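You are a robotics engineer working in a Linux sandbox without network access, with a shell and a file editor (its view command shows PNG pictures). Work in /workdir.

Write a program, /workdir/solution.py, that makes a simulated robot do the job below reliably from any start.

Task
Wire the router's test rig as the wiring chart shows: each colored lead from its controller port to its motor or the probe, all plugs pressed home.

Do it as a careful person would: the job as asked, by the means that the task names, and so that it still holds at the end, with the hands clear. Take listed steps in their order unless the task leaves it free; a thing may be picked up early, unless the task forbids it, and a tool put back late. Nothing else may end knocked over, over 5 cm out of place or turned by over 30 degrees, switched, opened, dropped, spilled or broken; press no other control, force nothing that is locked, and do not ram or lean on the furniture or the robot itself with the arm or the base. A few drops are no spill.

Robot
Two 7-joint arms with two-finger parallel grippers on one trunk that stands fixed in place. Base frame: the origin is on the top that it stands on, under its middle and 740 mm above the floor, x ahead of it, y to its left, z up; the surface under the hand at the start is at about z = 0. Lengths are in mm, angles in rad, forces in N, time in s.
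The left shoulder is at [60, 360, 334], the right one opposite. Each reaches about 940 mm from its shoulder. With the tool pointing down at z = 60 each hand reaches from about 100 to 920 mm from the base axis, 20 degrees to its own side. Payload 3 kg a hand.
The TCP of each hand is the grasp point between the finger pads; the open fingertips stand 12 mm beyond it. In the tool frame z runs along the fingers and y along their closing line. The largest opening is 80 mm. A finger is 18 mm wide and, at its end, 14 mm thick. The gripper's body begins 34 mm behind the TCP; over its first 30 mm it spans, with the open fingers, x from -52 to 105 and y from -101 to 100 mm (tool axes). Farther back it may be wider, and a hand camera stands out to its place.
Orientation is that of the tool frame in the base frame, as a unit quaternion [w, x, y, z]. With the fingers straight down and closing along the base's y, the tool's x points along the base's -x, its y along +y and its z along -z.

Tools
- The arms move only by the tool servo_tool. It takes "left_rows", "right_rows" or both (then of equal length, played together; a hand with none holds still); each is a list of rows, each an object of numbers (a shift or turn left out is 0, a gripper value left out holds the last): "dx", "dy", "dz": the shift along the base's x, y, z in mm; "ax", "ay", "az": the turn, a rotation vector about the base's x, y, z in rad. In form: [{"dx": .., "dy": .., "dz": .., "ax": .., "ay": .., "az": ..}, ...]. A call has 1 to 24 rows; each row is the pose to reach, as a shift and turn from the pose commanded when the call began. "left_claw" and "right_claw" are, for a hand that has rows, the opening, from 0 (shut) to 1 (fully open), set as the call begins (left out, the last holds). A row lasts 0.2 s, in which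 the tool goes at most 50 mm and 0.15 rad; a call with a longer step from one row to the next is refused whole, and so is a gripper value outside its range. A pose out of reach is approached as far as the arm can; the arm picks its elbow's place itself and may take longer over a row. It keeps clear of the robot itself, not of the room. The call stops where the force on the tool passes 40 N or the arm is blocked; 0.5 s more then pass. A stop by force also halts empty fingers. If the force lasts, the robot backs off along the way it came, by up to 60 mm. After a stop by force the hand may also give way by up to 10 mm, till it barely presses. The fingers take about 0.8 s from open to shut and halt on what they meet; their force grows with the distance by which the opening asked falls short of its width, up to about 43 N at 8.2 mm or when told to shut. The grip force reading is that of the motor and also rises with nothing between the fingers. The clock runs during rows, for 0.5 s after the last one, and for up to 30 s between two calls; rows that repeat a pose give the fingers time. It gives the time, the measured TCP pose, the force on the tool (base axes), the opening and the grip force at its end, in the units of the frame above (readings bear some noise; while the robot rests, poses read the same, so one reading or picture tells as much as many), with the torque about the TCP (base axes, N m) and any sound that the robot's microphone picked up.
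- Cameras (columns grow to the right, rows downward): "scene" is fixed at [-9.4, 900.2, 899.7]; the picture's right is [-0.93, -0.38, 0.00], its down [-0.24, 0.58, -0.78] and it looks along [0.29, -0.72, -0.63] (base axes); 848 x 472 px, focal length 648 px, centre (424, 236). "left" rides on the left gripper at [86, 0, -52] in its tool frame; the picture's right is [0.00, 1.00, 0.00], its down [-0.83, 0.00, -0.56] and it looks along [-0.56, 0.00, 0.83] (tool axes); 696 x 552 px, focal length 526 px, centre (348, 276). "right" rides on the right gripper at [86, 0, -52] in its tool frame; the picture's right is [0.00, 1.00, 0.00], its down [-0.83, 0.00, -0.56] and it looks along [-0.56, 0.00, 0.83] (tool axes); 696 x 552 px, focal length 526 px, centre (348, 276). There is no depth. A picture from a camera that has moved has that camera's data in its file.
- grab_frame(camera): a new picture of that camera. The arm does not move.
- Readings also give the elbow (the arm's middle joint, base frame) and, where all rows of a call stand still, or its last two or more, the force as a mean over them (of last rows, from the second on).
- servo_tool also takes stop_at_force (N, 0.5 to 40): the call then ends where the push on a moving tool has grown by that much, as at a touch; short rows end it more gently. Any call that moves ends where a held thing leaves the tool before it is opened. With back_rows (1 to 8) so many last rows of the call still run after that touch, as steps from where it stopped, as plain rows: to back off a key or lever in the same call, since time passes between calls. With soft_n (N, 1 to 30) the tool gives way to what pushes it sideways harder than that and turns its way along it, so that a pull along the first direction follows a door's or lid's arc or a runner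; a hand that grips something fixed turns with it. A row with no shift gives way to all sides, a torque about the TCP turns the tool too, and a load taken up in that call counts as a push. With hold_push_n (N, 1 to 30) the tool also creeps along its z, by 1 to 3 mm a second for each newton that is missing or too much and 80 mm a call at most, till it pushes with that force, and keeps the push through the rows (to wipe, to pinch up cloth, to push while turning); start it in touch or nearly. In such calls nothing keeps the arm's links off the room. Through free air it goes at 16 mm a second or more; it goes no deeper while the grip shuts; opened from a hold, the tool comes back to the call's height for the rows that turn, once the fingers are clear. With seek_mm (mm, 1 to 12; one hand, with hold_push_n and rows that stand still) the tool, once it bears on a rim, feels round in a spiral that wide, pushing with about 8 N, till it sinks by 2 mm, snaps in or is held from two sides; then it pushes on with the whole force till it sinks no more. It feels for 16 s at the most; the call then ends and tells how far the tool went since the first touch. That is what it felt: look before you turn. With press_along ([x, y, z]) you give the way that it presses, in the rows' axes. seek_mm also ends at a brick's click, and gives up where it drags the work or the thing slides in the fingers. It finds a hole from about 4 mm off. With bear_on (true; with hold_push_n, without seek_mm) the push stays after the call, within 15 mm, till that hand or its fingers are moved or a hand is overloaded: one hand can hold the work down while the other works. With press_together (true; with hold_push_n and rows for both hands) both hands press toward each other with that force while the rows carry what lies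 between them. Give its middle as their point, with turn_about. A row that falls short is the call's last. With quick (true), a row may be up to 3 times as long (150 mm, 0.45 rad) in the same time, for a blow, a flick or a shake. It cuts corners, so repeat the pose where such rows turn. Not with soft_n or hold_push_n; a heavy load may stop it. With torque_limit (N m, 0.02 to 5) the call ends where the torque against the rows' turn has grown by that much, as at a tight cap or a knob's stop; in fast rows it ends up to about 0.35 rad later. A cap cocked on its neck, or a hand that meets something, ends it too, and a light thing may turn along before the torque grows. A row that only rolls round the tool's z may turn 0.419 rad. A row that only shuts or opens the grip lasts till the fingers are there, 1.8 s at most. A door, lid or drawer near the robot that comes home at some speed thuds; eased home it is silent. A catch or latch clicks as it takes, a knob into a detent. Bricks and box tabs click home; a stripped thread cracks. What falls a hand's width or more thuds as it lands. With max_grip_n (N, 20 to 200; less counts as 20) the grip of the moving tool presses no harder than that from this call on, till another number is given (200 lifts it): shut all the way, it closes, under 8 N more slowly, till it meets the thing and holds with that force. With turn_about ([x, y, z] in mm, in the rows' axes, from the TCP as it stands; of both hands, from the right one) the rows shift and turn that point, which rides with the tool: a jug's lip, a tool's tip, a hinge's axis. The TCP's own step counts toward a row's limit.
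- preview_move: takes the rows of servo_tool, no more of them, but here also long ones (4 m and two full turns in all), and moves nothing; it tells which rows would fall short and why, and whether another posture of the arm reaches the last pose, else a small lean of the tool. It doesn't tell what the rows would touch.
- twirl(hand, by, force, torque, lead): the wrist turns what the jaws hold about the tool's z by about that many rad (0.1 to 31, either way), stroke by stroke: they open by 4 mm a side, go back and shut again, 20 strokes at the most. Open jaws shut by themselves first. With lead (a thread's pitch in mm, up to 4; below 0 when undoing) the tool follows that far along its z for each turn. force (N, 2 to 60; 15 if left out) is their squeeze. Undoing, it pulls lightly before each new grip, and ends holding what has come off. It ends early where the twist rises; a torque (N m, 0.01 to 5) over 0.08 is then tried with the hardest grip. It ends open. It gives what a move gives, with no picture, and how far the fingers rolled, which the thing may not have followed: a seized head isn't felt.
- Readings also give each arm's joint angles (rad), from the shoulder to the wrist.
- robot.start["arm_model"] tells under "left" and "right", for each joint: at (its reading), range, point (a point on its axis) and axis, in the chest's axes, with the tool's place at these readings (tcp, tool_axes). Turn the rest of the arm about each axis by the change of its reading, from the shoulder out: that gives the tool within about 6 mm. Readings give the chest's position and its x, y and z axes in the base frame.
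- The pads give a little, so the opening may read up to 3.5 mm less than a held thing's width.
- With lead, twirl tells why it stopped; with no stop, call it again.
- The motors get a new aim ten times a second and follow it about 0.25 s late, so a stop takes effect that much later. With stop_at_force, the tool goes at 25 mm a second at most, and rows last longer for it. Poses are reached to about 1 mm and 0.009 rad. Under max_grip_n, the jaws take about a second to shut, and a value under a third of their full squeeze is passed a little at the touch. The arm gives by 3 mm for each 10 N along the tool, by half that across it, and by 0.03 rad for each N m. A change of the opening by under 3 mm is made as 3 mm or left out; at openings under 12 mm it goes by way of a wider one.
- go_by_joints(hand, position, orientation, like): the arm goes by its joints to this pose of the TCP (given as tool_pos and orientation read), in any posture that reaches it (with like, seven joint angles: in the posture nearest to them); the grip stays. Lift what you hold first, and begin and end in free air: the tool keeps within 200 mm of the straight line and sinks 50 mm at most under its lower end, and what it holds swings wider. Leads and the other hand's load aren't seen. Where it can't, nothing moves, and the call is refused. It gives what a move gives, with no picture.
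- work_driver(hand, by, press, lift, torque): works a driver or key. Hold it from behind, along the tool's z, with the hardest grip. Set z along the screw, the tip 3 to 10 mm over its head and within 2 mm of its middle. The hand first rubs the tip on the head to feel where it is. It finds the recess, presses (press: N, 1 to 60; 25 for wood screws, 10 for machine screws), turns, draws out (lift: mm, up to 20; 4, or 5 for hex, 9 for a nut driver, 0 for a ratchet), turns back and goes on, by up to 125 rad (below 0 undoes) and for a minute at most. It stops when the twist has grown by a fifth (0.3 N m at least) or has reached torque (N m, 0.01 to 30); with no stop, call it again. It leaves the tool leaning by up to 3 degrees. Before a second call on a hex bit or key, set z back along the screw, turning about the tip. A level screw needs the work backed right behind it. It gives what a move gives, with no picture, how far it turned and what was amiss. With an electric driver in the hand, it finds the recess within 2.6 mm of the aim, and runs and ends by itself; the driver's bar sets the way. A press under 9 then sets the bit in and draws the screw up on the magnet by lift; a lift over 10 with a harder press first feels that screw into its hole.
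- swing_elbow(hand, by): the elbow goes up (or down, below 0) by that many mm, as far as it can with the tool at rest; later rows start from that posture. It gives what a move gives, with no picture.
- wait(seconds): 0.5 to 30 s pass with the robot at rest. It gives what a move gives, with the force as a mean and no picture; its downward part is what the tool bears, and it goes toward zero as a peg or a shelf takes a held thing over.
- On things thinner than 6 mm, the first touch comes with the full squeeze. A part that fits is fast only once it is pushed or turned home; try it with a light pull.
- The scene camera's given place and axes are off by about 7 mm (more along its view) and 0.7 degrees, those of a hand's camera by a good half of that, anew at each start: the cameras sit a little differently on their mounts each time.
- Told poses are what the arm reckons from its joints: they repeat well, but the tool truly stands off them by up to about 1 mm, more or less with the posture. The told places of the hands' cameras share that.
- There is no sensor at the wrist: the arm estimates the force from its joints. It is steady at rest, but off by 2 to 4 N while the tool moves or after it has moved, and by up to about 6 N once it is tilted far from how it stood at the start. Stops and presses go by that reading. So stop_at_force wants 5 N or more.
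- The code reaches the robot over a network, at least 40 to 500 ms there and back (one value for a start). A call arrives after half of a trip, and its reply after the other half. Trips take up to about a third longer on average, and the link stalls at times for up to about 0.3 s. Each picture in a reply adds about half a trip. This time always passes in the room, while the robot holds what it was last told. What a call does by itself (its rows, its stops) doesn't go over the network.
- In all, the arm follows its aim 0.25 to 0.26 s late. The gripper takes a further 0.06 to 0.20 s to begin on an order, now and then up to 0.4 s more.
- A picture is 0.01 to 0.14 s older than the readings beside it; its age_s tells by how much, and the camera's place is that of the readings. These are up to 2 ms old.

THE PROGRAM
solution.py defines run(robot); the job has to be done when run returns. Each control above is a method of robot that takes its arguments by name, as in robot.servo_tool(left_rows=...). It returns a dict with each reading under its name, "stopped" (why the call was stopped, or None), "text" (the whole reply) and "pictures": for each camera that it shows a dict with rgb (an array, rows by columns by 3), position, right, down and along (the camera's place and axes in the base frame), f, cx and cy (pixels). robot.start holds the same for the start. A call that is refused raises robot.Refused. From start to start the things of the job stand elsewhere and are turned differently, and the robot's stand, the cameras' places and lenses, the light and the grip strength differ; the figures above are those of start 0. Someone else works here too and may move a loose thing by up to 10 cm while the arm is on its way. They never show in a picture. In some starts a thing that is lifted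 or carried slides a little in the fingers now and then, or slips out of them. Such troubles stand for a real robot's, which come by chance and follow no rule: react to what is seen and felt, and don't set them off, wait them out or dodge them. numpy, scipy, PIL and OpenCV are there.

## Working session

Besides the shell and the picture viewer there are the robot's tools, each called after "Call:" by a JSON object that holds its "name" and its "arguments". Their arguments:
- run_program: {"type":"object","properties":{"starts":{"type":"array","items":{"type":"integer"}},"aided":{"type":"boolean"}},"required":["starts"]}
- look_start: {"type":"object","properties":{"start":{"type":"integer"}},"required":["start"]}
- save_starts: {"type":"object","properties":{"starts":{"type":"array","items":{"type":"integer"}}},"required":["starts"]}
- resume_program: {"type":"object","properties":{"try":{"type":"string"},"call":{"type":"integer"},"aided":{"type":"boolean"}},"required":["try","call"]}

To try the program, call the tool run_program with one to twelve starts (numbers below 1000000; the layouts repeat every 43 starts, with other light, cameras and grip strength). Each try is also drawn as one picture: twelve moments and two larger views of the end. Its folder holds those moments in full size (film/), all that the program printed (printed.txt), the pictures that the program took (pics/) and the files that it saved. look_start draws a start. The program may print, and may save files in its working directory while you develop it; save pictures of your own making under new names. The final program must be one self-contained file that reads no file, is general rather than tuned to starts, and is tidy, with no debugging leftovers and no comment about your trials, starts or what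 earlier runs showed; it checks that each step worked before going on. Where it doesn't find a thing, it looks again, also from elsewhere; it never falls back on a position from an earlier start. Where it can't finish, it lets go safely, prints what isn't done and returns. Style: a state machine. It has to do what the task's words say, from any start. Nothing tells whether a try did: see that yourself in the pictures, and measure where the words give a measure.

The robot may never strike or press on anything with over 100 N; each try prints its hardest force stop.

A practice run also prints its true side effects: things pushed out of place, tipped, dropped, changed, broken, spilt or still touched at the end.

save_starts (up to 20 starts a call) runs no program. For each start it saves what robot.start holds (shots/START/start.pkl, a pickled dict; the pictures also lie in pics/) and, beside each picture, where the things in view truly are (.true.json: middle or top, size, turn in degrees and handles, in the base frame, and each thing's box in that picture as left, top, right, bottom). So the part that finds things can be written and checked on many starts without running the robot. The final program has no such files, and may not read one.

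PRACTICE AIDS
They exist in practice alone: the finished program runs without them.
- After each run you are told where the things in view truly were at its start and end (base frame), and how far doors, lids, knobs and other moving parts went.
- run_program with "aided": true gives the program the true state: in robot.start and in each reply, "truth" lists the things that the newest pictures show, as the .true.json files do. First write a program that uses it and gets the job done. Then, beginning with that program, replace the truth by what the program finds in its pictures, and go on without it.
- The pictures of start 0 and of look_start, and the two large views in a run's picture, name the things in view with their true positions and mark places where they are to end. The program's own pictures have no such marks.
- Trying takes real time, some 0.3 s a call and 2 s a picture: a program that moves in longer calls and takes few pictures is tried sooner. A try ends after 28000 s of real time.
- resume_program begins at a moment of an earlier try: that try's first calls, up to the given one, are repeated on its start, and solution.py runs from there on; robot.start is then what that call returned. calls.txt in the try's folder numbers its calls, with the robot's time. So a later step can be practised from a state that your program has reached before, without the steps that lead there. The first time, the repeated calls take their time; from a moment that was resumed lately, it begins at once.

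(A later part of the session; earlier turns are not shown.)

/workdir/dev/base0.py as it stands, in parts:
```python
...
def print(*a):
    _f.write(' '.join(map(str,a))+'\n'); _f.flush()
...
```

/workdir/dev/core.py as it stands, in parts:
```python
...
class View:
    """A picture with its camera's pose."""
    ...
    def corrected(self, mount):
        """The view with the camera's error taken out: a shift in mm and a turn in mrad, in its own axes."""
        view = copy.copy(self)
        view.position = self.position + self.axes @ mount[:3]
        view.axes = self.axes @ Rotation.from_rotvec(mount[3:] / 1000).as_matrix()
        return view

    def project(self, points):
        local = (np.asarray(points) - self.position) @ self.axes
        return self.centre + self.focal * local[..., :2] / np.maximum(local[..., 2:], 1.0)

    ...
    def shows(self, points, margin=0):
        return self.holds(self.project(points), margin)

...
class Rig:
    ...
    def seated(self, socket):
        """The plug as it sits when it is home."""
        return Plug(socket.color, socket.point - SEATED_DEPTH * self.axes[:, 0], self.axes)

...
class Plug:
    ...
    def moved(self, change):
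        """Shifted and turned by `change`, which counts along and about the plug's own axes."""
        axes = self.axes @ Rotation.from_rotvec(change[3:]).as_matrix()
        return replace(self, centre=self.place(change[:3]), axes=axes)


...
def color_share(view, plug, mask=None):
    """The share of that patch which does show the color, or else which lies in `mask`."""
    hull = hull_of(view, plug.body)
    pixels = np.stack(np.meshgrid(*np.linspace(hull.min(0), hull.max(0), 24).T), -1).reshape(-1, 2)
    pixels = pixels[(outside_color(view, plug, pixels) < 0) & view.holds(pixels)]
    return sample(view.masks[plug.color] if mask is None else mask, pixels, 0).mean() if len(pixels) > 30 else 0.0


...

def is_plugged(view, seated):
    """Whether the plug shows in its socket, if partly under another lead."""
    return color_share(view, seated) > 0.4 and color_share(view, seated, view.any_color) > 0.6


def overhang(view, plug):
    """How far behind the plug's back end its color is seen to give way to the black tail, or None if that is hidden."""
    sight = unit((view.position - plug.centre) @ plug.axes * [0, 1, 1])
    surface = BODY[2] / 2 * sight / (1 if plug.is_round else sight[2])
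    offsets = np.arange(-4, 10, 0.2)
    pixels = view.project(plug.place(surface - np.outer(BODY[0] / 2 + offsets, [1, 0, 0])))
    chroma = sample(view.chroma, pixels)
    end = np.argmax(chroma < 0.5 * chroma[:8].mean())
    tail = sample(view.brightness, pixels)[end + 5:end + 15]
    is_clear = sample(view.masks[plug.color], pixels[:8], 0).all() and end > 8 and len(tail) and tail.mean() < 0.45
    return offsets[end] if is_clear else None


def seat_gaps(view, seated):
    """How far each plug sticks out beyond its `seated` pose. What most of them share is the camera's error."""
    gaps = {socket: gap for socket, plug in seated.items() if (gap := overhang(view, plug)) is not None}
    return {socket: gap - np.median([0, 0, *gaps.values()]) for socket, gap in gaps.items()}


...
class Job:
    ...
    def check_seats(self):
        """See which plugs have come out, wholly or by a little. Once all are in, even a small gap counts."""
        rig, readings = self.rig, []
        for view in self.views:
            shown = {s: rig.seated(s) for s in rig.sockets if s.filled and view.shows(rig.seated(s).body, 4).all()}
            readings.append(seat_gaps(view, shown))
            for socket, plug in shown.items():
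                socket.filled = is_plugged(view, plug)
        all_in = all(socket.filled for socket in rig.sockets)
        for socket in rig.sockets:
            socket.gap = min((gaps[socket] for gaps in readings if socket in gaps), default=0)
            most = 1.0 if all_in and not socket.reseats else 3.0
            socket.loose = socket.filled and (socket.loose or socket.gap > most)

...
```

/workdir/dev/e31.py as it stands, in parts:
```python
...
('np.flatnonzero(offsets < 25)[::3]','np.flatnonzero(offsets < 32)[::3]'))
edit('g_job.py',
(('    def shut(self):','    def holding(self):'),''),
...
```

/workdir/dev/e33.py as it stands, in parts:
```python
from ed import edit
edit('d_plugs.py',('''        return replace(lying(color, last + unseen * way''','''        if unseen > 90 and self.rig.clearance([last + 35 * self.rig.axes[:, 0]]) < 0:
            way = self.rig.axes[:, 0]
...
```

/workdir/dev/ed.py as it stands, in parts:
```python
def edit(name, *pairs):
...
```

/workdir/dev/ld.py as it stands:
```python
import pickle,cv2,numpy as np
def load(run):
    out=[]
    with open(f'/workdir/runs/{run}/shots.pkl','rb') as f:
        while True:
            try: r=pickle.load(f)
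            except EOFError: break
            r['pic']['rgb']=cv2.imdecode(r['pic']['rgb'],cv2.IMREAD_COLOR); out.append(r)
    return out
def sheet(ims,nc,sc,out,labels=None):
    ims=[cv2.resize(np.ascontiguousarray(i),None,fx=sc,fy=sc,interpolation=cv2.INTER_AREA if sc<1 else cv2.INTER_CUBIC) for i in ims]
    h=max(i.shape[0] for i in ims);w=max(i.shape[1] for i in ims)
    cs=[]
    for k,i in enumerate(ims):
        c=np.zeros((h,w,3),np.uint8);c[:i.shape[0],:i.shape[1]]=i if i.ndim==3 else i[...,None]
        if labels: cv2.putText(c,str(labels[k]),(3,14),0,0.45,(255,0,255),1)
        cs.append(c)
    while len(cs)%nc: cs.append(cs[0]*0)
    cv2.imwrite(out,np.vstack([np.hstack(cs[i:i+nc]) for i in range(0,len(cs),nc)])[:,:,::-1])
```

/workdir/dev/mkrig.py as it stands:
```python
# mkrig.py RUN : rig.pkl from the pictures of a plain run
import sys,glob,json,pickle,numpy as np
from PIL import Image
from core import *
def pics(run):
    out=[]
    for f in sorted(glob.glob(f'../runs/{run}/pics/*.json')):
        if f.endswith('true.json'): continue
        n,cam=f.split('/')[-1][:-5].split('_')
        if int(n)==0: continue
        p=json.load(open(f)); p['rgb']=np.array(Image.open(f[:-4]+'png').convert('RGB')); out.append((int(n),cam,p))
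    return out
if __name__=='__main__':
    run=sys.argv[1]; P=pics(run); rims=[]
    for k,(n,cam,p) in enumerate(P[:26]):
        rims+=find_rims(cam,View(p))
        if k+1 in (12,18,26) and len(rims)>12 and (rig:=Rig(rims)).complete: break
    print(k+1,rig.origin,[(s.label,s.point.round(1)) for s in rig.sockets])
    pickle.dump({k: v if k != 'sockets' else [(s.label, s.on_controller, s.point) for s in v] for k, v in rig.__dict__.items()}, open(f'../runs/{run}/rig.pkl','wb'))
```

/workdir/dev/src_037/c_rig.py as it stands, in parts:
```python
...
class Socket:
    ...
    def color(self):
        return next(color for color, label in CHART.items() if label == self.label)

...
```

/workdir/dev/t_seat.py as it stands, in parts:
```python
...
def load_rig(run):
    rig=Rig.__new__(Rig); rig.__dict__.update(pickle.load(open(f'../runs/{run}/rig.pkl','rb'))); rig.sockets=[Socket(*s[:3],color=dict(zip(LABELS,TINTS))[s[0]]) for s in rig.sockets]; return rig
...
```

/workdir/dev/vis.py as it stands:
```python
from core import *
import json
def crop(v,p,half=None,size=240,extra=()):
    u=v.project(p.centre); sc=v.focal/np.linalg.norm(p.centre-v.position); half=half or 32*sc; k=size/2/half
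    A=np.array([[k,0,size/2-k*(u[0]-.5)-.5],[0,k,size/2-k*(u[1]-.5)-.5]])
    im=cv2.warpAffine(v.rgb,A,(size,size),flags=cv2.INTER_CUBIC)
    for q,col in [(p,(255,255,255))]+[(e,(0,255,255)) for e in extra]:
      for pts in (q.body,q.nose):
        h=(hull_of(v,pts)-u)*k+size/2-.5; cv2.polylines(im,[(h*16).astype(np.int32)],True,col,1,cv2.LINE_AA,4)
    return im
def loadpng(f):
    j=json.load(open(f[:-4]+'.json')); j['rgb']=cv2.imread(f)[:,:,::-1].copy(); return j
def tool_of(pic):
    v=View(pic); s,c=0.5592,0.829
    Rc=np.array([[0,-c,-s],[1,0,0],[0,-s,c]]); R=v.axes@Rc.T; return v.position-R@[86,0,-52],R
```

View /workdir/dev/g.png

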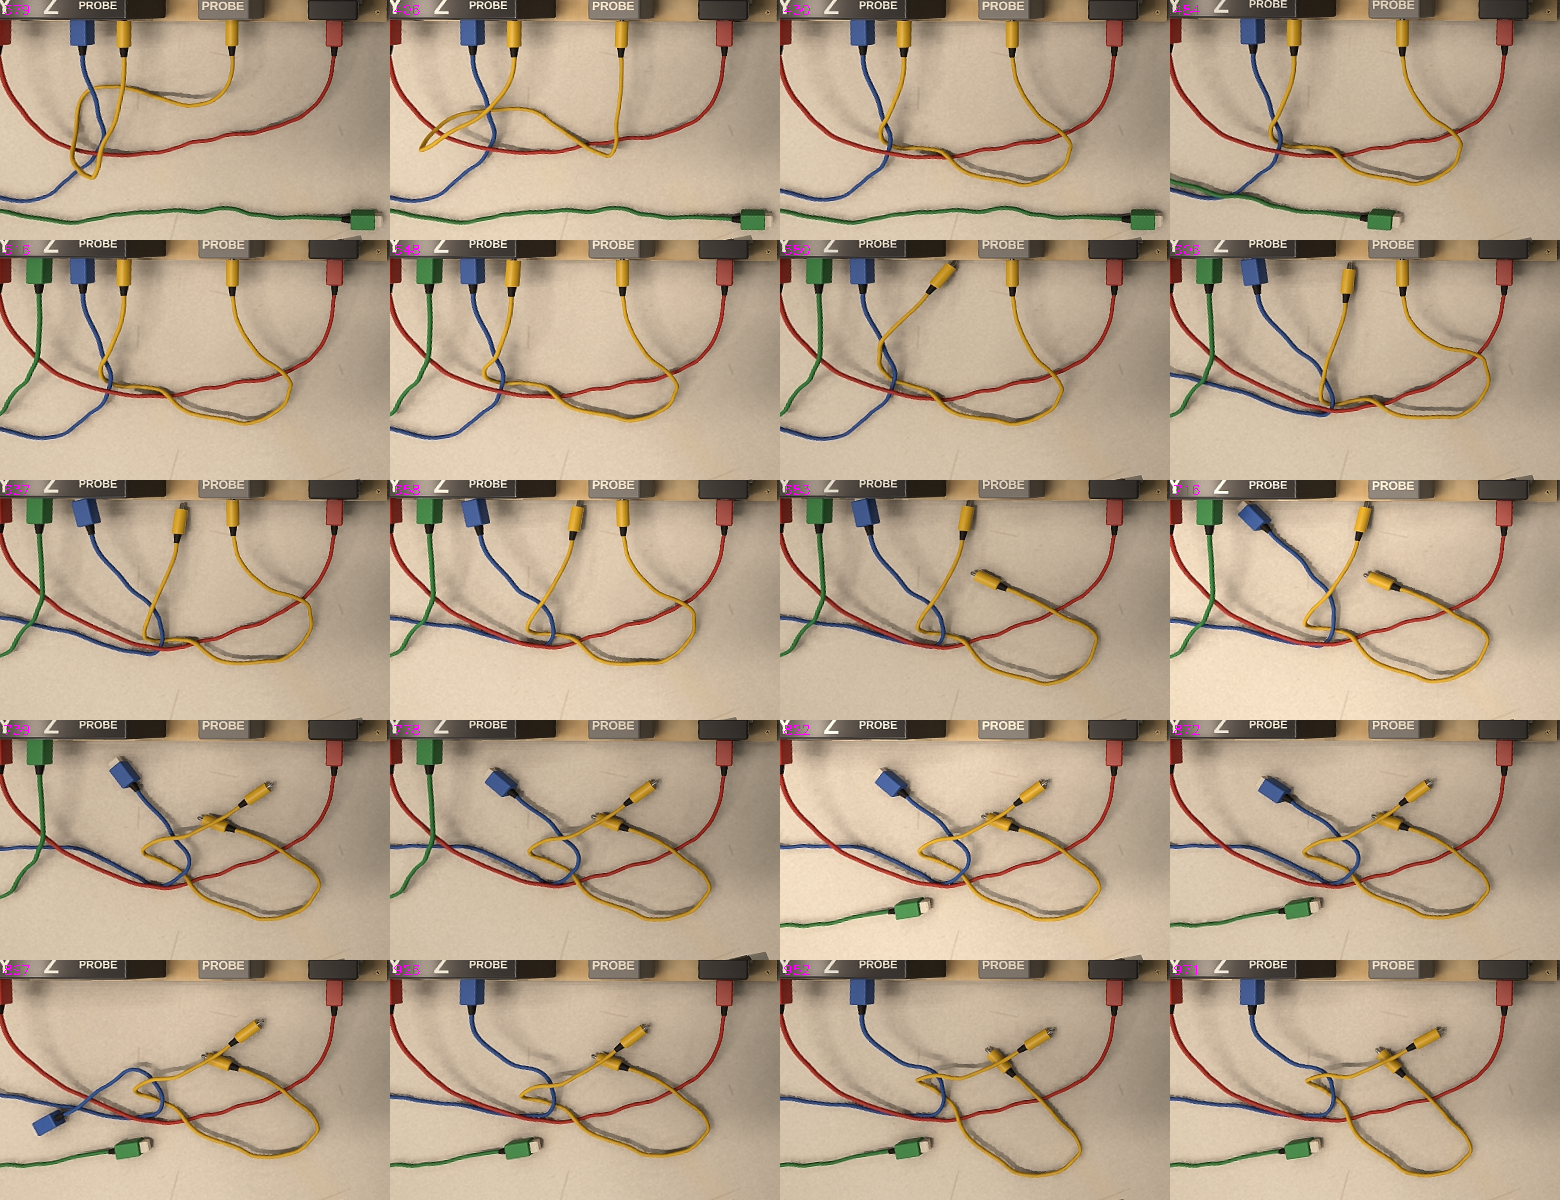

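```bash
cd /workdir/dev; cat > t56.py <<'E'
from mkrig import *
from t_seat import load_rig
from ld import sheet
run=sys.argv[1]; a=int(sys.argv[2]); b=int(sys.argv[3]); rig=load_rig(run); P=sorted(pics(run),key=lambda r:r[0])
ims=[];labs=[]
for n,cam,p in P:
    if not a<=n<=b: continue
    v=View(p).corrected(rig.mounts[cam])
    if p['position'][2]>400 and abs(abs(p['position'][1])-375)<60:
        shown={i:rig.seated(s) for i,s in enumerate(rig.sockets) if v.shows(rig.seated(s).body,4).all()}
        shown={i:g for i,g in shown.items() if is_plugged(v,g)}
        print(n,cam,list(shown),{i:round(float(g),1) for i,g in seat_gaps(v,shown).items()})
    else: print(n,cam,'close',np.round(p['position'])); ims.append(v.rgb); labs.append(n)
if ims: sheet(ims,4,0.5,'g.png',labs)
E
python3 t56.py 052_start150 200 640; python3 - <<'E'
p=0; out=[]
for l in open('/workdir/runs/052_start150/calls.txt'):
    n,t,_,k=l.split()[:4]; t=float(t)
    if 320<int(n)<560: out.append('%s:%s%.1f'%(n,{'servo_tool':'s','grab_frame':'G','preview_move':'p','go_by_joints':'J'}[k],t-p))
    p=t
print(' '.join(out))
E
```

```text
208 left close [ 326. -240.   88.]
221 left [3] {3: 0.6}
222 right [1, 2, 3] {}
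230 right close [335. 125. 137.]
239 right close [327.  46.  90.]
253 left [2, 3, 5] {2: 2.4, 3: 0.0, 5: 0.2}
254 right [1, 2, 3, 5] {}
263 left close [527. 364. 148.]
285 left [3, 5] {3: 0.1, 5: 0.1}
286 right [1, 2, 3, 5] {}
292 left close [465. 423. 137.]
301 left close [382. 504. 152.]
311 left close [495. 181. 121.]
322 left [3, 5, 6] {3: 0.4, 5: 0.4, 6: 0.0}
323 right [1, 2, 3, 5] {}
331 right close [ 229. -418.  158.]
350 left [3, 5, 6] {3: 0.2, 5: 0.2, 6: 0.0}
351 right [1, 2, 3, 5] {}
357 right close [ 400. -498.  152.]
367 right close [ 496. -363.  121.]
378 left [3, 5, 6] {3: 0.4, 5: 0.4, 6: 0.0}
379 right [0, 1, 2, 3, 5] {0: -0.8}
390 left close [387. -64. 136.]
405 left [3, 5, 6] {3: 0.0, 5: 0.4, 6: 0.0}
406 right [0, 1, 2, 3, 5] {0: -0.8, 1: 0.4}
413 left close [381. -27. 137.]
429 left [3, 5, 6] {3: 0.2, 5: 0.4, 6: 0.0}
430 right [0, 1, 2, 3, 5] {0: -1.0}
437 left close [296. -45. 136.]
448 right close [ 282. -115.  136.]
462 right close [204. 128. 135.]
471 right close [326. 305.  86.]
483 left [3, 5, 6, 7] {3: 0.2, 5: 0.2, 6: 0.0, 7: -0.2}
484 right [0, 1, 2, 3, 5] {}
492 left close [ 212. -112.  137.]
501 left close [326.  -5.  88.]
515 left [3, 4, 5, 6, 7] {3: 0.2, 4: 0.0, 5: 0.6, 6: 0.2, 7: 0.0}
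516 right [0, 1, 2, 3, 4, 5] {}
524 left close [ 402. -206.  137.]
534 left close [414. -80. 137.]
547 left [3, 4, 5, 6, 7] {3: 0.2, 4: 0.2, 5: 0.4, 6: 0.0, 7: -0.2}
548 right [0, 1, 2, 3, 4, 5] {2: -0.6}
556 left close [300. -64. 136.]
565 left close [ 400. -103.  137.]
579 left [3, 4, 5, 6, 7] {3: 0.2, 4: 0.0, 5: 0.4, 6: 0.0, 7: -0.2}
580 right [0, 1, 3, 4, 5] {}
587 left close [421. -35. 137.]
605 left [3, 4, 5, 6, 7] {4: 0.0, 5: 0.6, 6: 1.0, 7: 0.0}
606 right [0, 1, 3, 4, 5] {}
613 left close [ 427. -184.  138.]
622 left close [ 384. -131.  137.]
636 left [3, 4, 5, 6, 7] {4: 0.1, 5: 0.7, 6: 0.9, 7: -0.1}
637 right [0, 1, 4, 5] {}
321:s1.4 322:p0.1 323:s3.8 324:s0.9 325:G0.1 326:s1.0 327:s1.2 328:s3.9 329:s1.5 330:s1.8 331:s1.2 332:p0.1 333:s2.7 334:p0.1 335:s2.8 336:G0.1 337:G0.2 338:s3.0 339:p16.3 340:p0.1 341:p0.0 342:p0.2 343:p0.0 344:p0.1 345:s5.6 346:s1.2 347:G0.1 348:s1.3 349:s3.0 350:s1.8 351:s1.1 352:s4.6 353:s2.4 354:s1.6 355:s1.0 356:s0.9 357:p0.1 358:s4.6 359:p0.1 360:s2.8 361:G0.1 362:G0.1 363:s2.7 364:p11.5 365:p0.1 366:p0.1 367:s4.6 368:s1.2 369:G0.1 370:s2.1 371:s3.2 372:s2.5 373:s1.0 374:s4.6 375:s4.0 376:s1.5 377:s1.0 378:s1.0 379:p0.1 380:s4.6 381:s1.2 382:p0.1 383:s2.8 384:G0.1 385:G0.1 386:s3.0 387:p9.1 388:p0.1 389:p0.1 390:s4.7 391:s1.2 392:G0.1 393:p0.6 394:s4.6 395:s1.8 396:s1.8 397:p6.0 398:p0.1 399:p0.1 400:s4.8 401:s2.7 402:G0.0 403:p0.5 404:s5.0 405:s3.0 406:s1.7 407:p3.1 408:p0.1 409:p0.1 410:p0.1 411:p0.0 412:p0.1 413:s4.8 414:s2.4 415:G0.1 416:s1.4 417:s2.8 418:s2.2 419:s1.0 420:s1.4 421:p0.0 422:s3.4 423:s1.0 424:G0.1 425:s0.9 426:s1.4 427:s4.6 428:s1.4 429:s1.4 430:s1.2 431:p0.1 432:s4.6 433:s2.4 434:p0.1 435:s2.8 436:G0.1 437:G0.1 438:s2.8 439:p0.8 440:p0.1 441:p0.0 442:s4.9 443:s2.3 444:G0.1 445:s1.5 446:s2.8 447:s1.8 448:s1.0 449:s1.4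 450:p0.0 451:s4.0 452:s1.0 453:G0.1 454:s0.9 455:s1.3 456:s4.0 457:s1.4 458:s1.4 459:s1.2 460:p0.1 461:s4.6 462:s2.3 463:J1.8 464:p0.1 465:s2.8 466:G0.1 467:G0.1 468:s2.3 469:p11.9 470:p0.1 471:p0.2 472:p0.1 473:s4.9 474:s1.2 475:G0.1 476:p0.6 477:s4.6 478:s1.8 479:p16.1 480:p0.1 481:p0.1 482:s4.6 483:s1.2 484:G0.1 485:s1.7 486:s1.8 487:s2.1 488:s1.2 489:s1.8 490:s1.6 491:s1.2 492:s1.0 493:p0.1 494:s4.0 495:p0.1 496:s2.8 497:G0.0 498:G0.2 499:s2.3 500:p15.4 501:p0.1 502:p0.1 503:s4.9 504:s1.2 505:G0.1 506:p0.4 507:s4.6 508:s1.8 509:p19.2 510:p0.1 511:p0.1 512:s4.6 513:s1.2 514:G0.1 515:s1.4 516:s1.7 517:s1.9 518:s1.2 519:s1.8 520:s1.4 521:s1.3 522:s1.0 523:p0.1 524:s4.0 525:p0.1 526:s2.9 527:G0.1 528:G0.1 529:s2.5 530:p19.7 531:p0.1 532:p0.1 533:s4.7 534:s1.2 535:G0.1 536:s1.9 537:s3.0 538:s2.2 539:s1.1 540:s1.0 541:s4.6 542:s2.5 543:s1.6 544:s0.9 545:s1.0 546:p0.1 547:s4.7 548:s1.2 549:J1.7 550:p0.1 551:s2.8 552:G0.1 553:G0.1 554:s2.5 555:p3.2 556:p0.1 557:p0.1 558:s4.6 559:s1.7
```

View /workdir/dev/g.png

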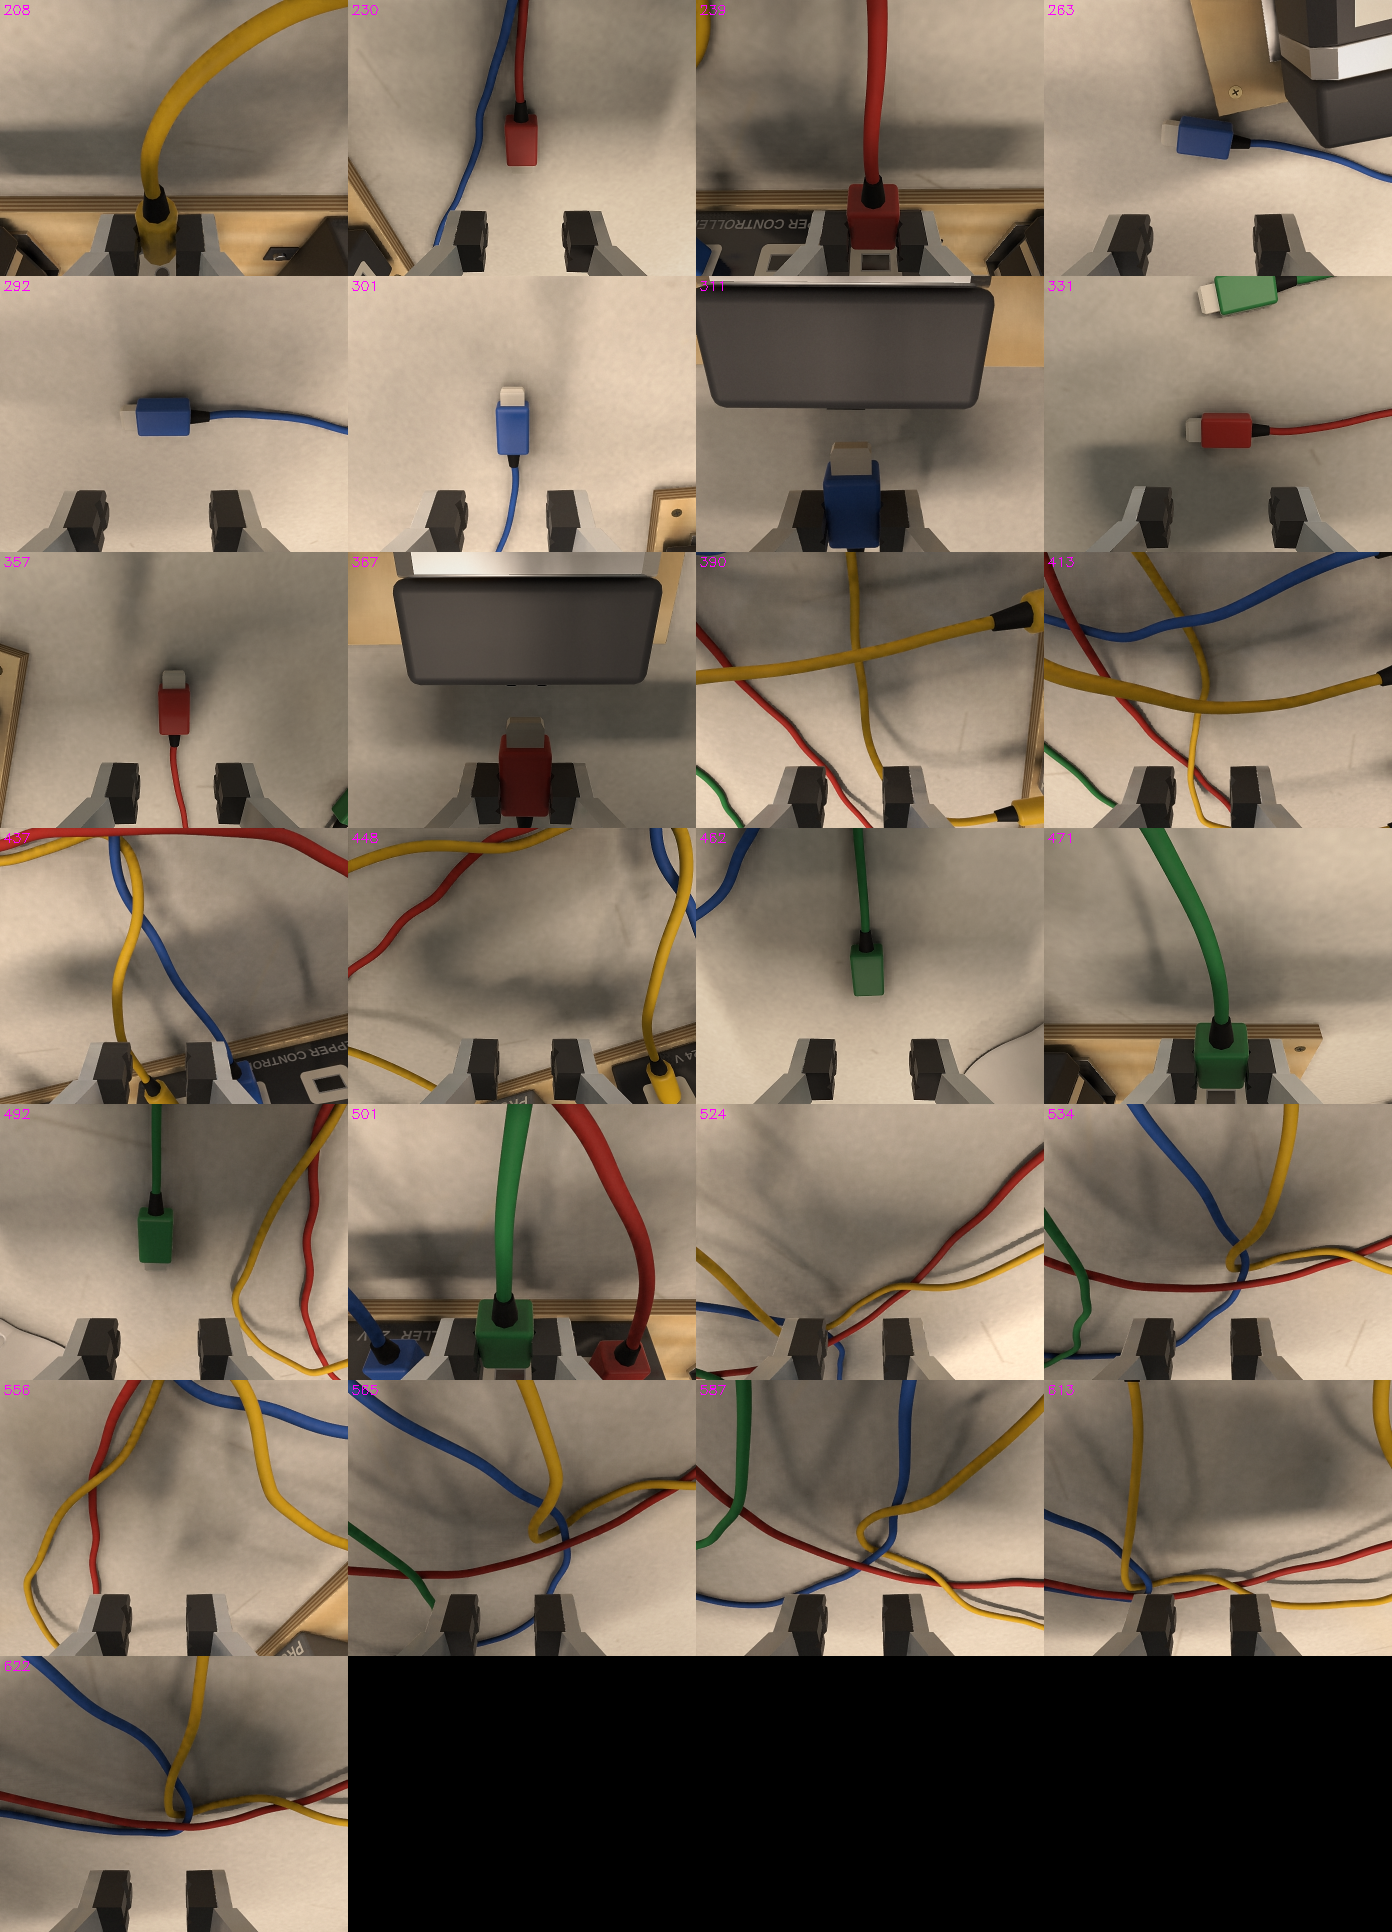

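```bash
cd /workdir/dev; cat > t57.py <<'E'
from mkrig import *
from t_seat import load_rig, crop
from ld import sheet
run='052_start150'; rig=load_rig(run); P=sorted(pics(run),key=lambda r:r[0]); ims=[]; labs=[]
for n,cam,p in P:
    if not 130<=n<=520: continue
    v=View(p).corrected(rig.mounts[cam])
    if p['position'][2]>400 and abs(abs(p['position'][1])-375)<60:
        out=[]
        for i in (1,2):
            g=rig.seated(rig.sockets[i]); u=v.project(g.body)
            if v.shows(g.body,-10).all():
                out.append((i,bool(v.shows(g.body,4).all()),round(float(color_share(v,g)),2),round(float(color_share(v,g,v.any_color)),2),u[:,0].min().round(),u[:,0].max().round()))
                if n in (253,350,378,379,351) : ims.append(crop(v,g,45,300)); labs.append((n,cam,i))
        print(n,cam,out)
sheet(ims,4,1,'g.png',labs)
E
python3 t57.py
```

```text
133 left [(2, False, 0.9, 0.9, np.float64(672.0), np.float64(697.0))]
134 right [(1, True, 0.16, 0.16, np.float64(319.0), np.float64(338.0)), (2, True, 0.57, 0.57, np.float64(179.0), np.float64(201.0))]
160 left [(2, False, 0.78, 0.78, np.float64(669.0), np.float64(693.0))]
161 right [(1, True, 0.06, 0.06, np.float64(320.0), np.float64(339.0)), (2, True, 0.64, 0.64, np.float64(181.0), np.float64(202.0))]
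189 left [(2, False, 0.8, 0.8, np.float64(674.0), np.float64(698.0))]
190 right [(1, True, 0.0, 0.0, np.float64(321.0), np.float64(340.0)), (2, True, 0.69, 0.69, np.float64(182.0), np.float64(203.0))]
221 left [(2, False, 0.75, 0.75, np.float64(670.0), np.float64(694.0))]
222 right [(1, True, 0.6, 0.6, np.float64(321.0), np.float64(340.0)), (2, True, 0.68, 0.68, np.float64(182.0), np.float64(203.0))]
253 left [(2, True, 0.79, 0.79, np.float64(668.0), np.float64(692.0))]
254 right [(1, True, 0.65, 0.65, np.float64(320.0), np.float64(339.0)), (2, True, 0.71, 0.71, np.float64(180.0), np.float64(201.0))]
285 left [(2, False, 0.78, 0.78, np.float64(677.0), np.float64(702.0))]
286 right [(1, True, 0.66, 0.66, np.float64(319.0), np.float64(338.0)), (2, True, 0.72, 0.72, np.float64(179.0), np.float64(200.0))]
322 left [(2, False, 0.75, 0.75, np.float64(670.0), np.float64(694.0))]
323 right [(1, True, 0.66, 0.66, np.float64(322.0), np.float64(340.0)), (2, True, 0.69, 0.69, np.float64(182.0), np.float64(203.0))]
350 left [(2, False, 0.78, 0.78, np.float64(668.0), np.float64(692.0))]
351 right [(1, True, 0.62, 0.62, np.float64(317.0), np.float64(336.0)), (2, True, 0.69, 0.69, np.float64(178.0), np.float64(199.0))]
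378 left [(2, False, 0.82, 0.82, np.float64(672.0), np.float64(696.0))]
379 right [(1, True, 0.67, 0.67, np.float64(319.0), np.float64(338.0)), (2, True, 0.71, 0.71, np.float64(180.0), np.float64(201.0))]
405 left [(2, False, 0.81, 0.81, np.float64(676.0), np.float64(700.0))]
406 right [(1, True, 0.72, 0.72, np.float64(320.0), np.float64(339.0)), (2, True, 0.7, 0.7, np.float64(180.0), np.float64(201.0))]
429 left [(2, False, 0.79, 0.79, np.float64(672.0), np.float64(696.0))]
430 right [(1, True, 0.69, 0.69, np.float64(318.0), np.float64(337.0)), (2, True, 0.7, 0.7, np.float64(179.0), np.float64(200.0))]
483 left [(2, False, 0.82, 0.82, np.float64(675.0), np.float64(699.0))]
484 right [(1, True, 0.67, 0.67, np.float64(319.0), np.float64(338.0)), (2, True, 0.66, 0.66, np.float64(179.0), np.float64(200.0))]
515 left [(2, False, 0.81, 0.81, np.float64(674.0), np.float64(698.0))]
516 right [(1, True, 0.67, 0.67, np.float64(319.0), np.float64(338.0)), (2, True, 0.68, 0.68, np.float64(179.0), np.float64(200.0))]
```

View /workdir/dev/g.png

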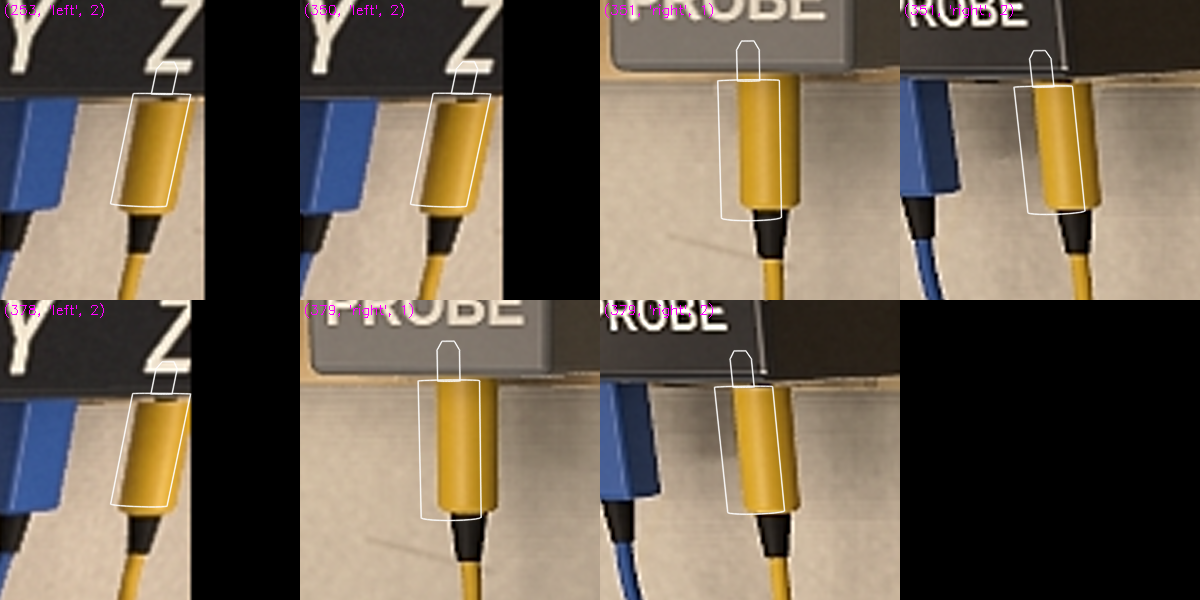

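```bash
cd /workdir/dev; python3 - <<'E'
from ed import edit
edit('d_plugs.py',
('''def is_plugged(view, seated):''','''def aligned(view, seated):
    """The seated plug, shifted sideways by the camera's error: to where the view shows most of its color."""
    return max((seated.moved([0, y, 0, 0, 0, 0]) for y in (0, -2, 2, -4, 4, -6, 6)), key=partial(color_share, view))


def is_plugged(view, seated):'''),
('offsets = np.arange(-4, 10, 0.2)','offsets = np.arange(-8, 12, 0.2)'))
edit('g_job.py',
(('''        rig, readings = self.rig, []''','''            most = 1.0 if all_in'''),'''        rig, readings, doubted = self.rig, [], set()
        for view in self.views:
            shown = {s: aligned(view, rig.seated(s)) for s in rig.sockets
                     if s.filled and view.shows(rig.seated(s).body, 4).all()}
            readings.append(seat_gaps(view, shown))
            doubted |= {socket for socket, plug in shown.items() if not is_plugged(view, plug)}
        for socket in doubted:
            socket.filled = False
        all_in = all(socket.filled for socket in rig.sockets)
        for socket in rig.sockets:
            socket.gap = min((gaps[socket] for gaps in readings if socket in gaps), default=0)
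'''))
E
cat src/*.py > core.py; cat > t58.py <<'E'
from t_seat import *
G=[]
for run in sorted(sum((glob.glob('../runs/'+p+'_*') for p in sys.argv[2:]),[])):
    run=run.split('/')[-1]; rig=load_rig(run)
    for r in load(run):
        if r['tag']!='SURVEY' or not r['truth']: continue
        v=View(r['pic']).corrected(rig.mounts[r['cam']]); T=[t for t in r['truth'] or [] if t['name'].endswith('plug')]
        for i,s in enumerate(rig.sockets):
            g=rig.seated(s)
            if v.shows(g.body,4).all():
                t=[458-t['centre'][0] for t in T if np.linalg.norm(np.array(t['centre'])-g.centre)<12]
                a=aligned(v,g)
                G.append((run,r['n'],r['cam'],i,overhang(v,a),t[0] if t else None,color_share(v,g),color_share(v,g,v.any_color),color_share(v,a),color_share(v,a,v.any_color),a.centre[1]-g.centre[1]))
pickle.dump(G,open(sys.argv[1],'wb'))
E
(python3 t58.py ga.pkl 047 048 051 >/tmp/a.txt 2>&1 &) ; (python3 t58.py gb.pkl 039 037 033 > /tmp/b.txt 2>&1 &)
cat > ../solution.py <<'E'
def run(robot):
    print(robot.start["text"][:900])
E
python3 - <<'E'
p=0; out=[]
for l in open('/workdir/runs/052_start155/calls.txt'):
    n,t,_,k=l.split()[:4]; t=float(t)
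    if 125<int(n)<225: out.append('%s:%s%.1f'%(n,{'servo_tool':'s','grab_frame':'G','preview_move':'p','go_by_joints':'J'}[k],t-p))
    p=t
print(' '.join(out))
E
```

```text
126:s2.3 127:G0.1 128:s1.9 129:s2.6 130:s1.7 131:s1.2 132:s1.4 133:p0.1 134:s4.0 135:s1.0 136:G0.0 137:s1.0 138:s1.2 139:s6.6 140:s1.4 141:s1.4 142:s1.2 143:p0.1 144:s4.6 145:s2.3 146:J1.6 147:p0.1 148:s2.8 149:G0.1 150:G0.1 151:s3.8 152:p3.7 153:p0.1 154:p0.1 155:s4.8 156:s2.4 157:G0.1 158:s2.2 159:s3.5 160:s1.8 161:s1.2 162:s1.4 163:p0.1 164:s4.0 165:s1.0 166:G0.0 167:s1.0 168:s1.2 169:s4.1 170:s1.4 171:s1.4 172:s1.2 173:p0.1 174:s4.6 175:s2.4 176:J1.7 177:p0.1 178:s2.8 179:G0.1 180:G0.1 181:s3.5 182:p2.9 183:p0.1 184:p0.1 185:s4.7 186:s2.4 187:G0.1 188:s1.6 189:s2.8 190:s1.7 191:s1.2 192:s1.4 193:p0.1 194:s4.6 195:s1.0 196:G0.1 197:s1.0 198:s1.1 199:s9.3 200:s1.4 201:s1.6 202:s1.2 203:p0.1 204:s4.8 205:s2.3 206:J1.8 207:p0.0 208:s2.8 209:G0.1 210:G0.2 211:s3.3 212:p3.5 213:p0.1 214:p0.0 215:s4.8 216:s1.2 217:G0.1 218:s1.5 219:s2.6 220:s2.0 221:s1.4 222:s1.2 223:p1.6 224:p0.0
```

Call:
{"name": "resume_program", "arguments": {"try": "052_start155", "call": 199}}

```text
start 155: the program ran to its end; ended at 339 s after 0 calls; force stops 0; side effects: rig blue lead a is still touched; picture: runs/053_start155/film.png
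truly, at the start (base frame, mm): green lead middle [219.0, -175.0, 3.0]; green plug middle [251.0, 131.0, 8.0], turned -6.0 degrees; green plug middle [186.0, -482.0, 8.0], turned 174.0 degrees; yellow lead middle [299.0, -80.0, 3.0]; yellow plug middle [277.0, 227.0, 7.0], turned 4.0 degrees; yellow plug middle [321.0, -387.0, 7.0], turned -176.0 degrees; red lead middle [421.0, -125.0, 3.0]; red plug middle [435.0, 179.0, 8.0], turned 1.0 degrees; red plug middle [369.0, -423.0, 8.0], turned 174.0 degrees; blue lead middle [380.0, -60.0, 4.0]; blue plug middle [339.0, 246.0, 8.0], turned 8.0 degrees; blue plug middle [435.0, -363.0, 8.0], turned -168.0 degrees; wiring chart middle [721.0, -110.0, 133.0], turned -93.0 degrees; insulating tape middle [690.0, -660.0, 10.0], turned -90.0 degrees
truly, at the end (base frame, mm): green lead middle [212.0, -175.0, 3.0]; green plug middle [248.0, 130.0, 8.0], turned -16.0 degrees; green plug middle [186.0, -482.0, 8.0], turned 174.0 degrees; yellow lead middle [290.0, -235.0, 12.0]; red lead middle [332.0, -148.0, 12.0]; red plug middle [458.0, -2.0, 47.0], turned -91.0 degrees; blue lead middle [310.0, 0.0, 19.0]; blue plug middle [458.0, 130.0, 46.0], turned -90.0 degrees; wiring chart middle [721.0, -110.0, 133.0], turned -93.0 degrees
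t: 339.0
left_tool_pos: [400.4, 620.3, 400.1]
left_orientation: [-0.017, 0.946, 0.321, 0.046]
left_contact_force: [-0.3, -0.3, -0.4]
left_mean force: [-0.31, -0.35, -0.2]
left_wrist_torque: [0.02, -0.02, 0.01]
left_grip_width: 32.0
left_grip_force: 0.2
left_joint angles: [-0.028, -0.55, -0.534, 2.381, -0.311, 1.164, -2.883]
left_elbow: [-45.1, 399.0, 641.0]
right_tool_pos: [456.1, 130.1, 54.1]
right_orientation: [0.103, 0.003, 0.995, 0.0]
right_contact_force: [-2.4, 0.6, -0.2]
right_mean force: [-8.17, -0.53, 0.48]
right_wrist_torque: [-0.23, 0.11, 0.13]
right_grip_width: 19.2
right_grip_force: 41.8
right_joint angles: [1.091, 0.646, -0.185, 1.979, -0.143, 0.408, 1.084]
right_elbow: [191.0, -141.0, 537.8]
right joints allow a turn about the tool's z of: [1.571, -5.236]
the right tool went since the first touch: [6.3, 0.1, -0.1]
chest position: [0.0, 0.1, 334.0]
chest axes: [[1.0, 0.0, 0.
```

```bash
cd /workdir/dev; cat > ../solution.py <<'E'
def run(robot):
    print(robot.start["stopped"], {k: v for k, v in robot.start.items() if k.startswith("stop")})
E
cat /tmp/a.txt /tmp/b.txt; cat > t59.py <<'E'
import pickle,numpy as np,collections
G=pickle.load(open('ga.pkl','rb'))+pickle.load(open('gb.pkl','rb'))
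F=[g for g in G if g[5] is not None]; E=[g for g in G if g[5] is None]
print(len(F),len(E))
for nm,a,b in (('old',6,7),('new',8,9)):
    print(nm,'filled: own',np.percentile([g[a] for g in F],[0,.1,1]).round(2),'any',np.percentile([g[b] for g in F],[0,.1,1]).round(2),'FN',[(g[:4],round(g[a],2),round(g[b],2)) for g in F if not(g[a]>.4 and g[b]>.6)][:6])
    print(nm,'empty FP',sum(g[a]>.4 and g[b]>.6 for g in E),[(g[:4],round(g[a],2),round(g[b],2),g[4]) for g in E if g[a]>.4 and g[b]>.6][:8])
print('none',sum(g[4] is None for g in F),collections.Counter(round(g[10]) for g in F))
V=collections.defaultdict(dict)
for g in F:
    if g[4] is not None: V[g[:3]][g[3]]=(g[4],g[5])
R=[(k,i,round(float(a-np.median([0,0,*[x[0] for x in d.values()]])),1),round(t,1),len(d)) for k,d in V.items() for i,(a,t) in d.items()]
print([r for r in R if r[2]-r[3]>(1.0 if r[4]>3 else 2.1)]); print([r for r in R if r[2]-r[3]<-2.5][:10]); print([r[2] for r in R if r[3]>3])
E
python3 t59.py
```

```text
6647 5448
old filled: own [0.66 0.69 0.78] any [0.67 0.74 0.78] FN []
old empty FP 2 [(('051_start137', 221, 'right', 0), np.float64(0.63), np.float64(0.63), None), (('051_start137', 251, 'right', 0), np.float64(0.62), np.float64(0.62), None)]
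new filled: own [0.69 0.71 0.84] any [0.78 0.8  0.85] FN []
new empty FP 5 [(('051_start137', 221, 'right', 0), np.float64(0.63), np.float64(0.63), None), (('051_start137', 251, 'right', 0), np.float64(0.63), np.float64(0.63), None), (('037_start51', 196, 'right', 0), np.float64(0.63), np.float64(0.63), None), (('037_start51', 225, 'right', 0), np.float64(0.62), np.float64(0.62), None), (('037_start51', 254, 'right', 0), np.float64(0.62), np.float64(0.62), None)]
none 14 Counter({0: 3109, 2: 1524, -2: 1441, 4: 314, -4: 198, -6: 40, 6: 21})
[(('033_start170', 939, 'left'), 2, 1.2, 0.0, 5)]
[(('047_start73', 65, 'right'), 3, -2.6, 0.0, 1), (('047_start73', 95, 'right'), 3, -3.0, 0.0, 1), (('047_start73', 143, 'right'), 3, -2.8, 0.0, 1), (('047_start73', 173, 'right'), 3, -2.6, 0.0, 1), (('048_start107', 82, 'left'), 3, -3.2, 0.0, 1), (('048_start107', 110, 'left'), 3, -3.0, 0.0, 1), (('048_start107', 134, 'left'), 3, -3.0, 0.0, 1), (('051_start136', 81, 'left'), 3, -3.0, 0.0, 1), (('051_start136', 112, 'left'), 3, -3.0, 0.0, 1), (('051_start136', 138, 'left'), 3, -3.0, 0.0, 1)]
[4.2, 4.0, 4.5, 4.2, 4.4, 4.2, 5.0, 4.0, 5.4, 4.0, 5.0, 4.0, 5.0, 4.0, 4.8, 3.8, 5.3, 4.0, 5.1, 4.0, 5.3, 4.2, 5.2, 4.3, 3.0, 4.8, 3.8]
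```

Call:
{"name": "resume_program", "arguments": {"try": "052_start155", "call": 199}}

```text
start 155: the program ran to its end; ended at 339 s after 0 calls; force stops 0; side effects: rig blue lead a is still touched; picture: runs/054_start155/film.png
truly, at the start (base frame, mm): green lead middle [219.0, -175.0, 3.0]; green plug middle [251.0, 131.0, 8.0], turned -6.0 degrees; green plug middle [186.0, -482.0, 8.0], turned 174.0 degrees; yellow lead middle [299.0, -80.0, 3.0]; yellow plug middle [277.0, 227.0, 7.0], turned 4.0 degrees; yellow plug middle [321.0, -387.0, 7.0], turned -176.0 degrees; red lead middle [421.0, -125.0, 3.0]; red plug middle [435.0, 179.0, 8.0], turned 1.0 degrees; red plug middle [369.0, -423.0, 8.0], turned 174.0 degrees; blue lead middle [380.0, -60.0, 4.0]; blue plug middle [339.0, 246.0, 8.0], turned 8.0 degrees; blue plug middle [435.0, -363.0, 8.0], turned -168.0 degrees; wiring chart middle [721.0, -110.0, 133.0], turned -93.0 degrees; insulating tape middle [690.0, -660.0, 10.0], turned -90.0 degrees
truly, at the end (base frame, mm): green lead middle [212.0, -175.0, 3.0]; green plug middle [248.0, 130.0, 8.0], turned -16.0 degrees; green plug middle [186.0, -482.0, 8.0], turned 174.0 degrees; yellow lead middle [290.0, -235.0, 12.0]; red lead middle [332.0, -148.0, 12.0]; red plug middle [458.0, -2.0, 47.0], turned -91.0 degrees; blue lead middle [310.0, 0.0, 19.0]; blue plug middle [458.0, 130.0, 46.0], turned -90.0 degrees; wiring chart middle [721.0, -110.0, 133.0], turned -93.0 degrees; calculator middle [680.0, 480.0, 10.0], turned -102.0 degrees
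stopped in row 2 (right hand): it sank and bears again, or is held from two sides; the commanded pose is now the measured one {'stopped': 'stopped in row 2 (right hand): it sank and bears again, or is held from two sides; the commanded pose is now the measured one', 'stopped in row 2 (right hand)': 'it sank and bears again, or is held from two sides; the commanded pose is now the measured one'}
```

```bash
cd /workdir && cat dev/build.sh && dev/build.sh && md5sum solution.py dev/pure_051.py && wc -l solution.py && awk 'length>120' solution.py | head; diff solution.py dev/pure_051.py
```

```text
#!/bin/bash
cd /workdir
cat dev/src/*.py > dev/core.py
if [ -n "$1" ]; then cat dev/core.py dev/devlog.py dev/tail_$1.py > solution.py; else cp dev/core.py solution.py; fi
python3 -m py_compile solution.py && echo built $(wc -l < solution.py)
built 1866
d1af28235533e083f4ae1fbaa8e01987  solution.py
dcf08568f769fb6c08bb5c3d153b9e6f  dev/pure_051.py
1866 solution.py
679,683d678
< def aligned(view, seated):
<     """The seated plug, shifted sideways by the camera's error: to where the view shows most of its color."""
<     return max((seated.moved([0, y, 0, 0, 0, 0]) for y in (0, -2, 2, -4, 4, -6, 6)), key=partial(color_share, view))
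< 
< 
693c688
<     offsets = np.arange(-8, 12, 0.2)
---
>     offsets = np.arange(-4, 10, 0.2)
1587c1582
<         rig, readings, doubted = self.rig, [], set()
---
>         rig, readings = self.rig, []
1589,1590c1584
<             shown = {s: aligned(view, rig.seated(s)) for s in rig.sockets
<                      if s.filled and view.shows(rig.seated(s).body, 4).all()}
---
>             shown = {s: rig.seated(s) for s in rig.sockets if s.filled and view.shows(rig.seated(s).body, 4).all()}
1592,1594c1586,1587
<             doubted |= {socket for socket, plug in shown.items() if not is_plugged(view, plug)}
<         for socket in doubted:
<             socket.filled = False
---
>             for socket, plug in shown.items():
>                 socket.filled = is_plugged(view, plug)
```

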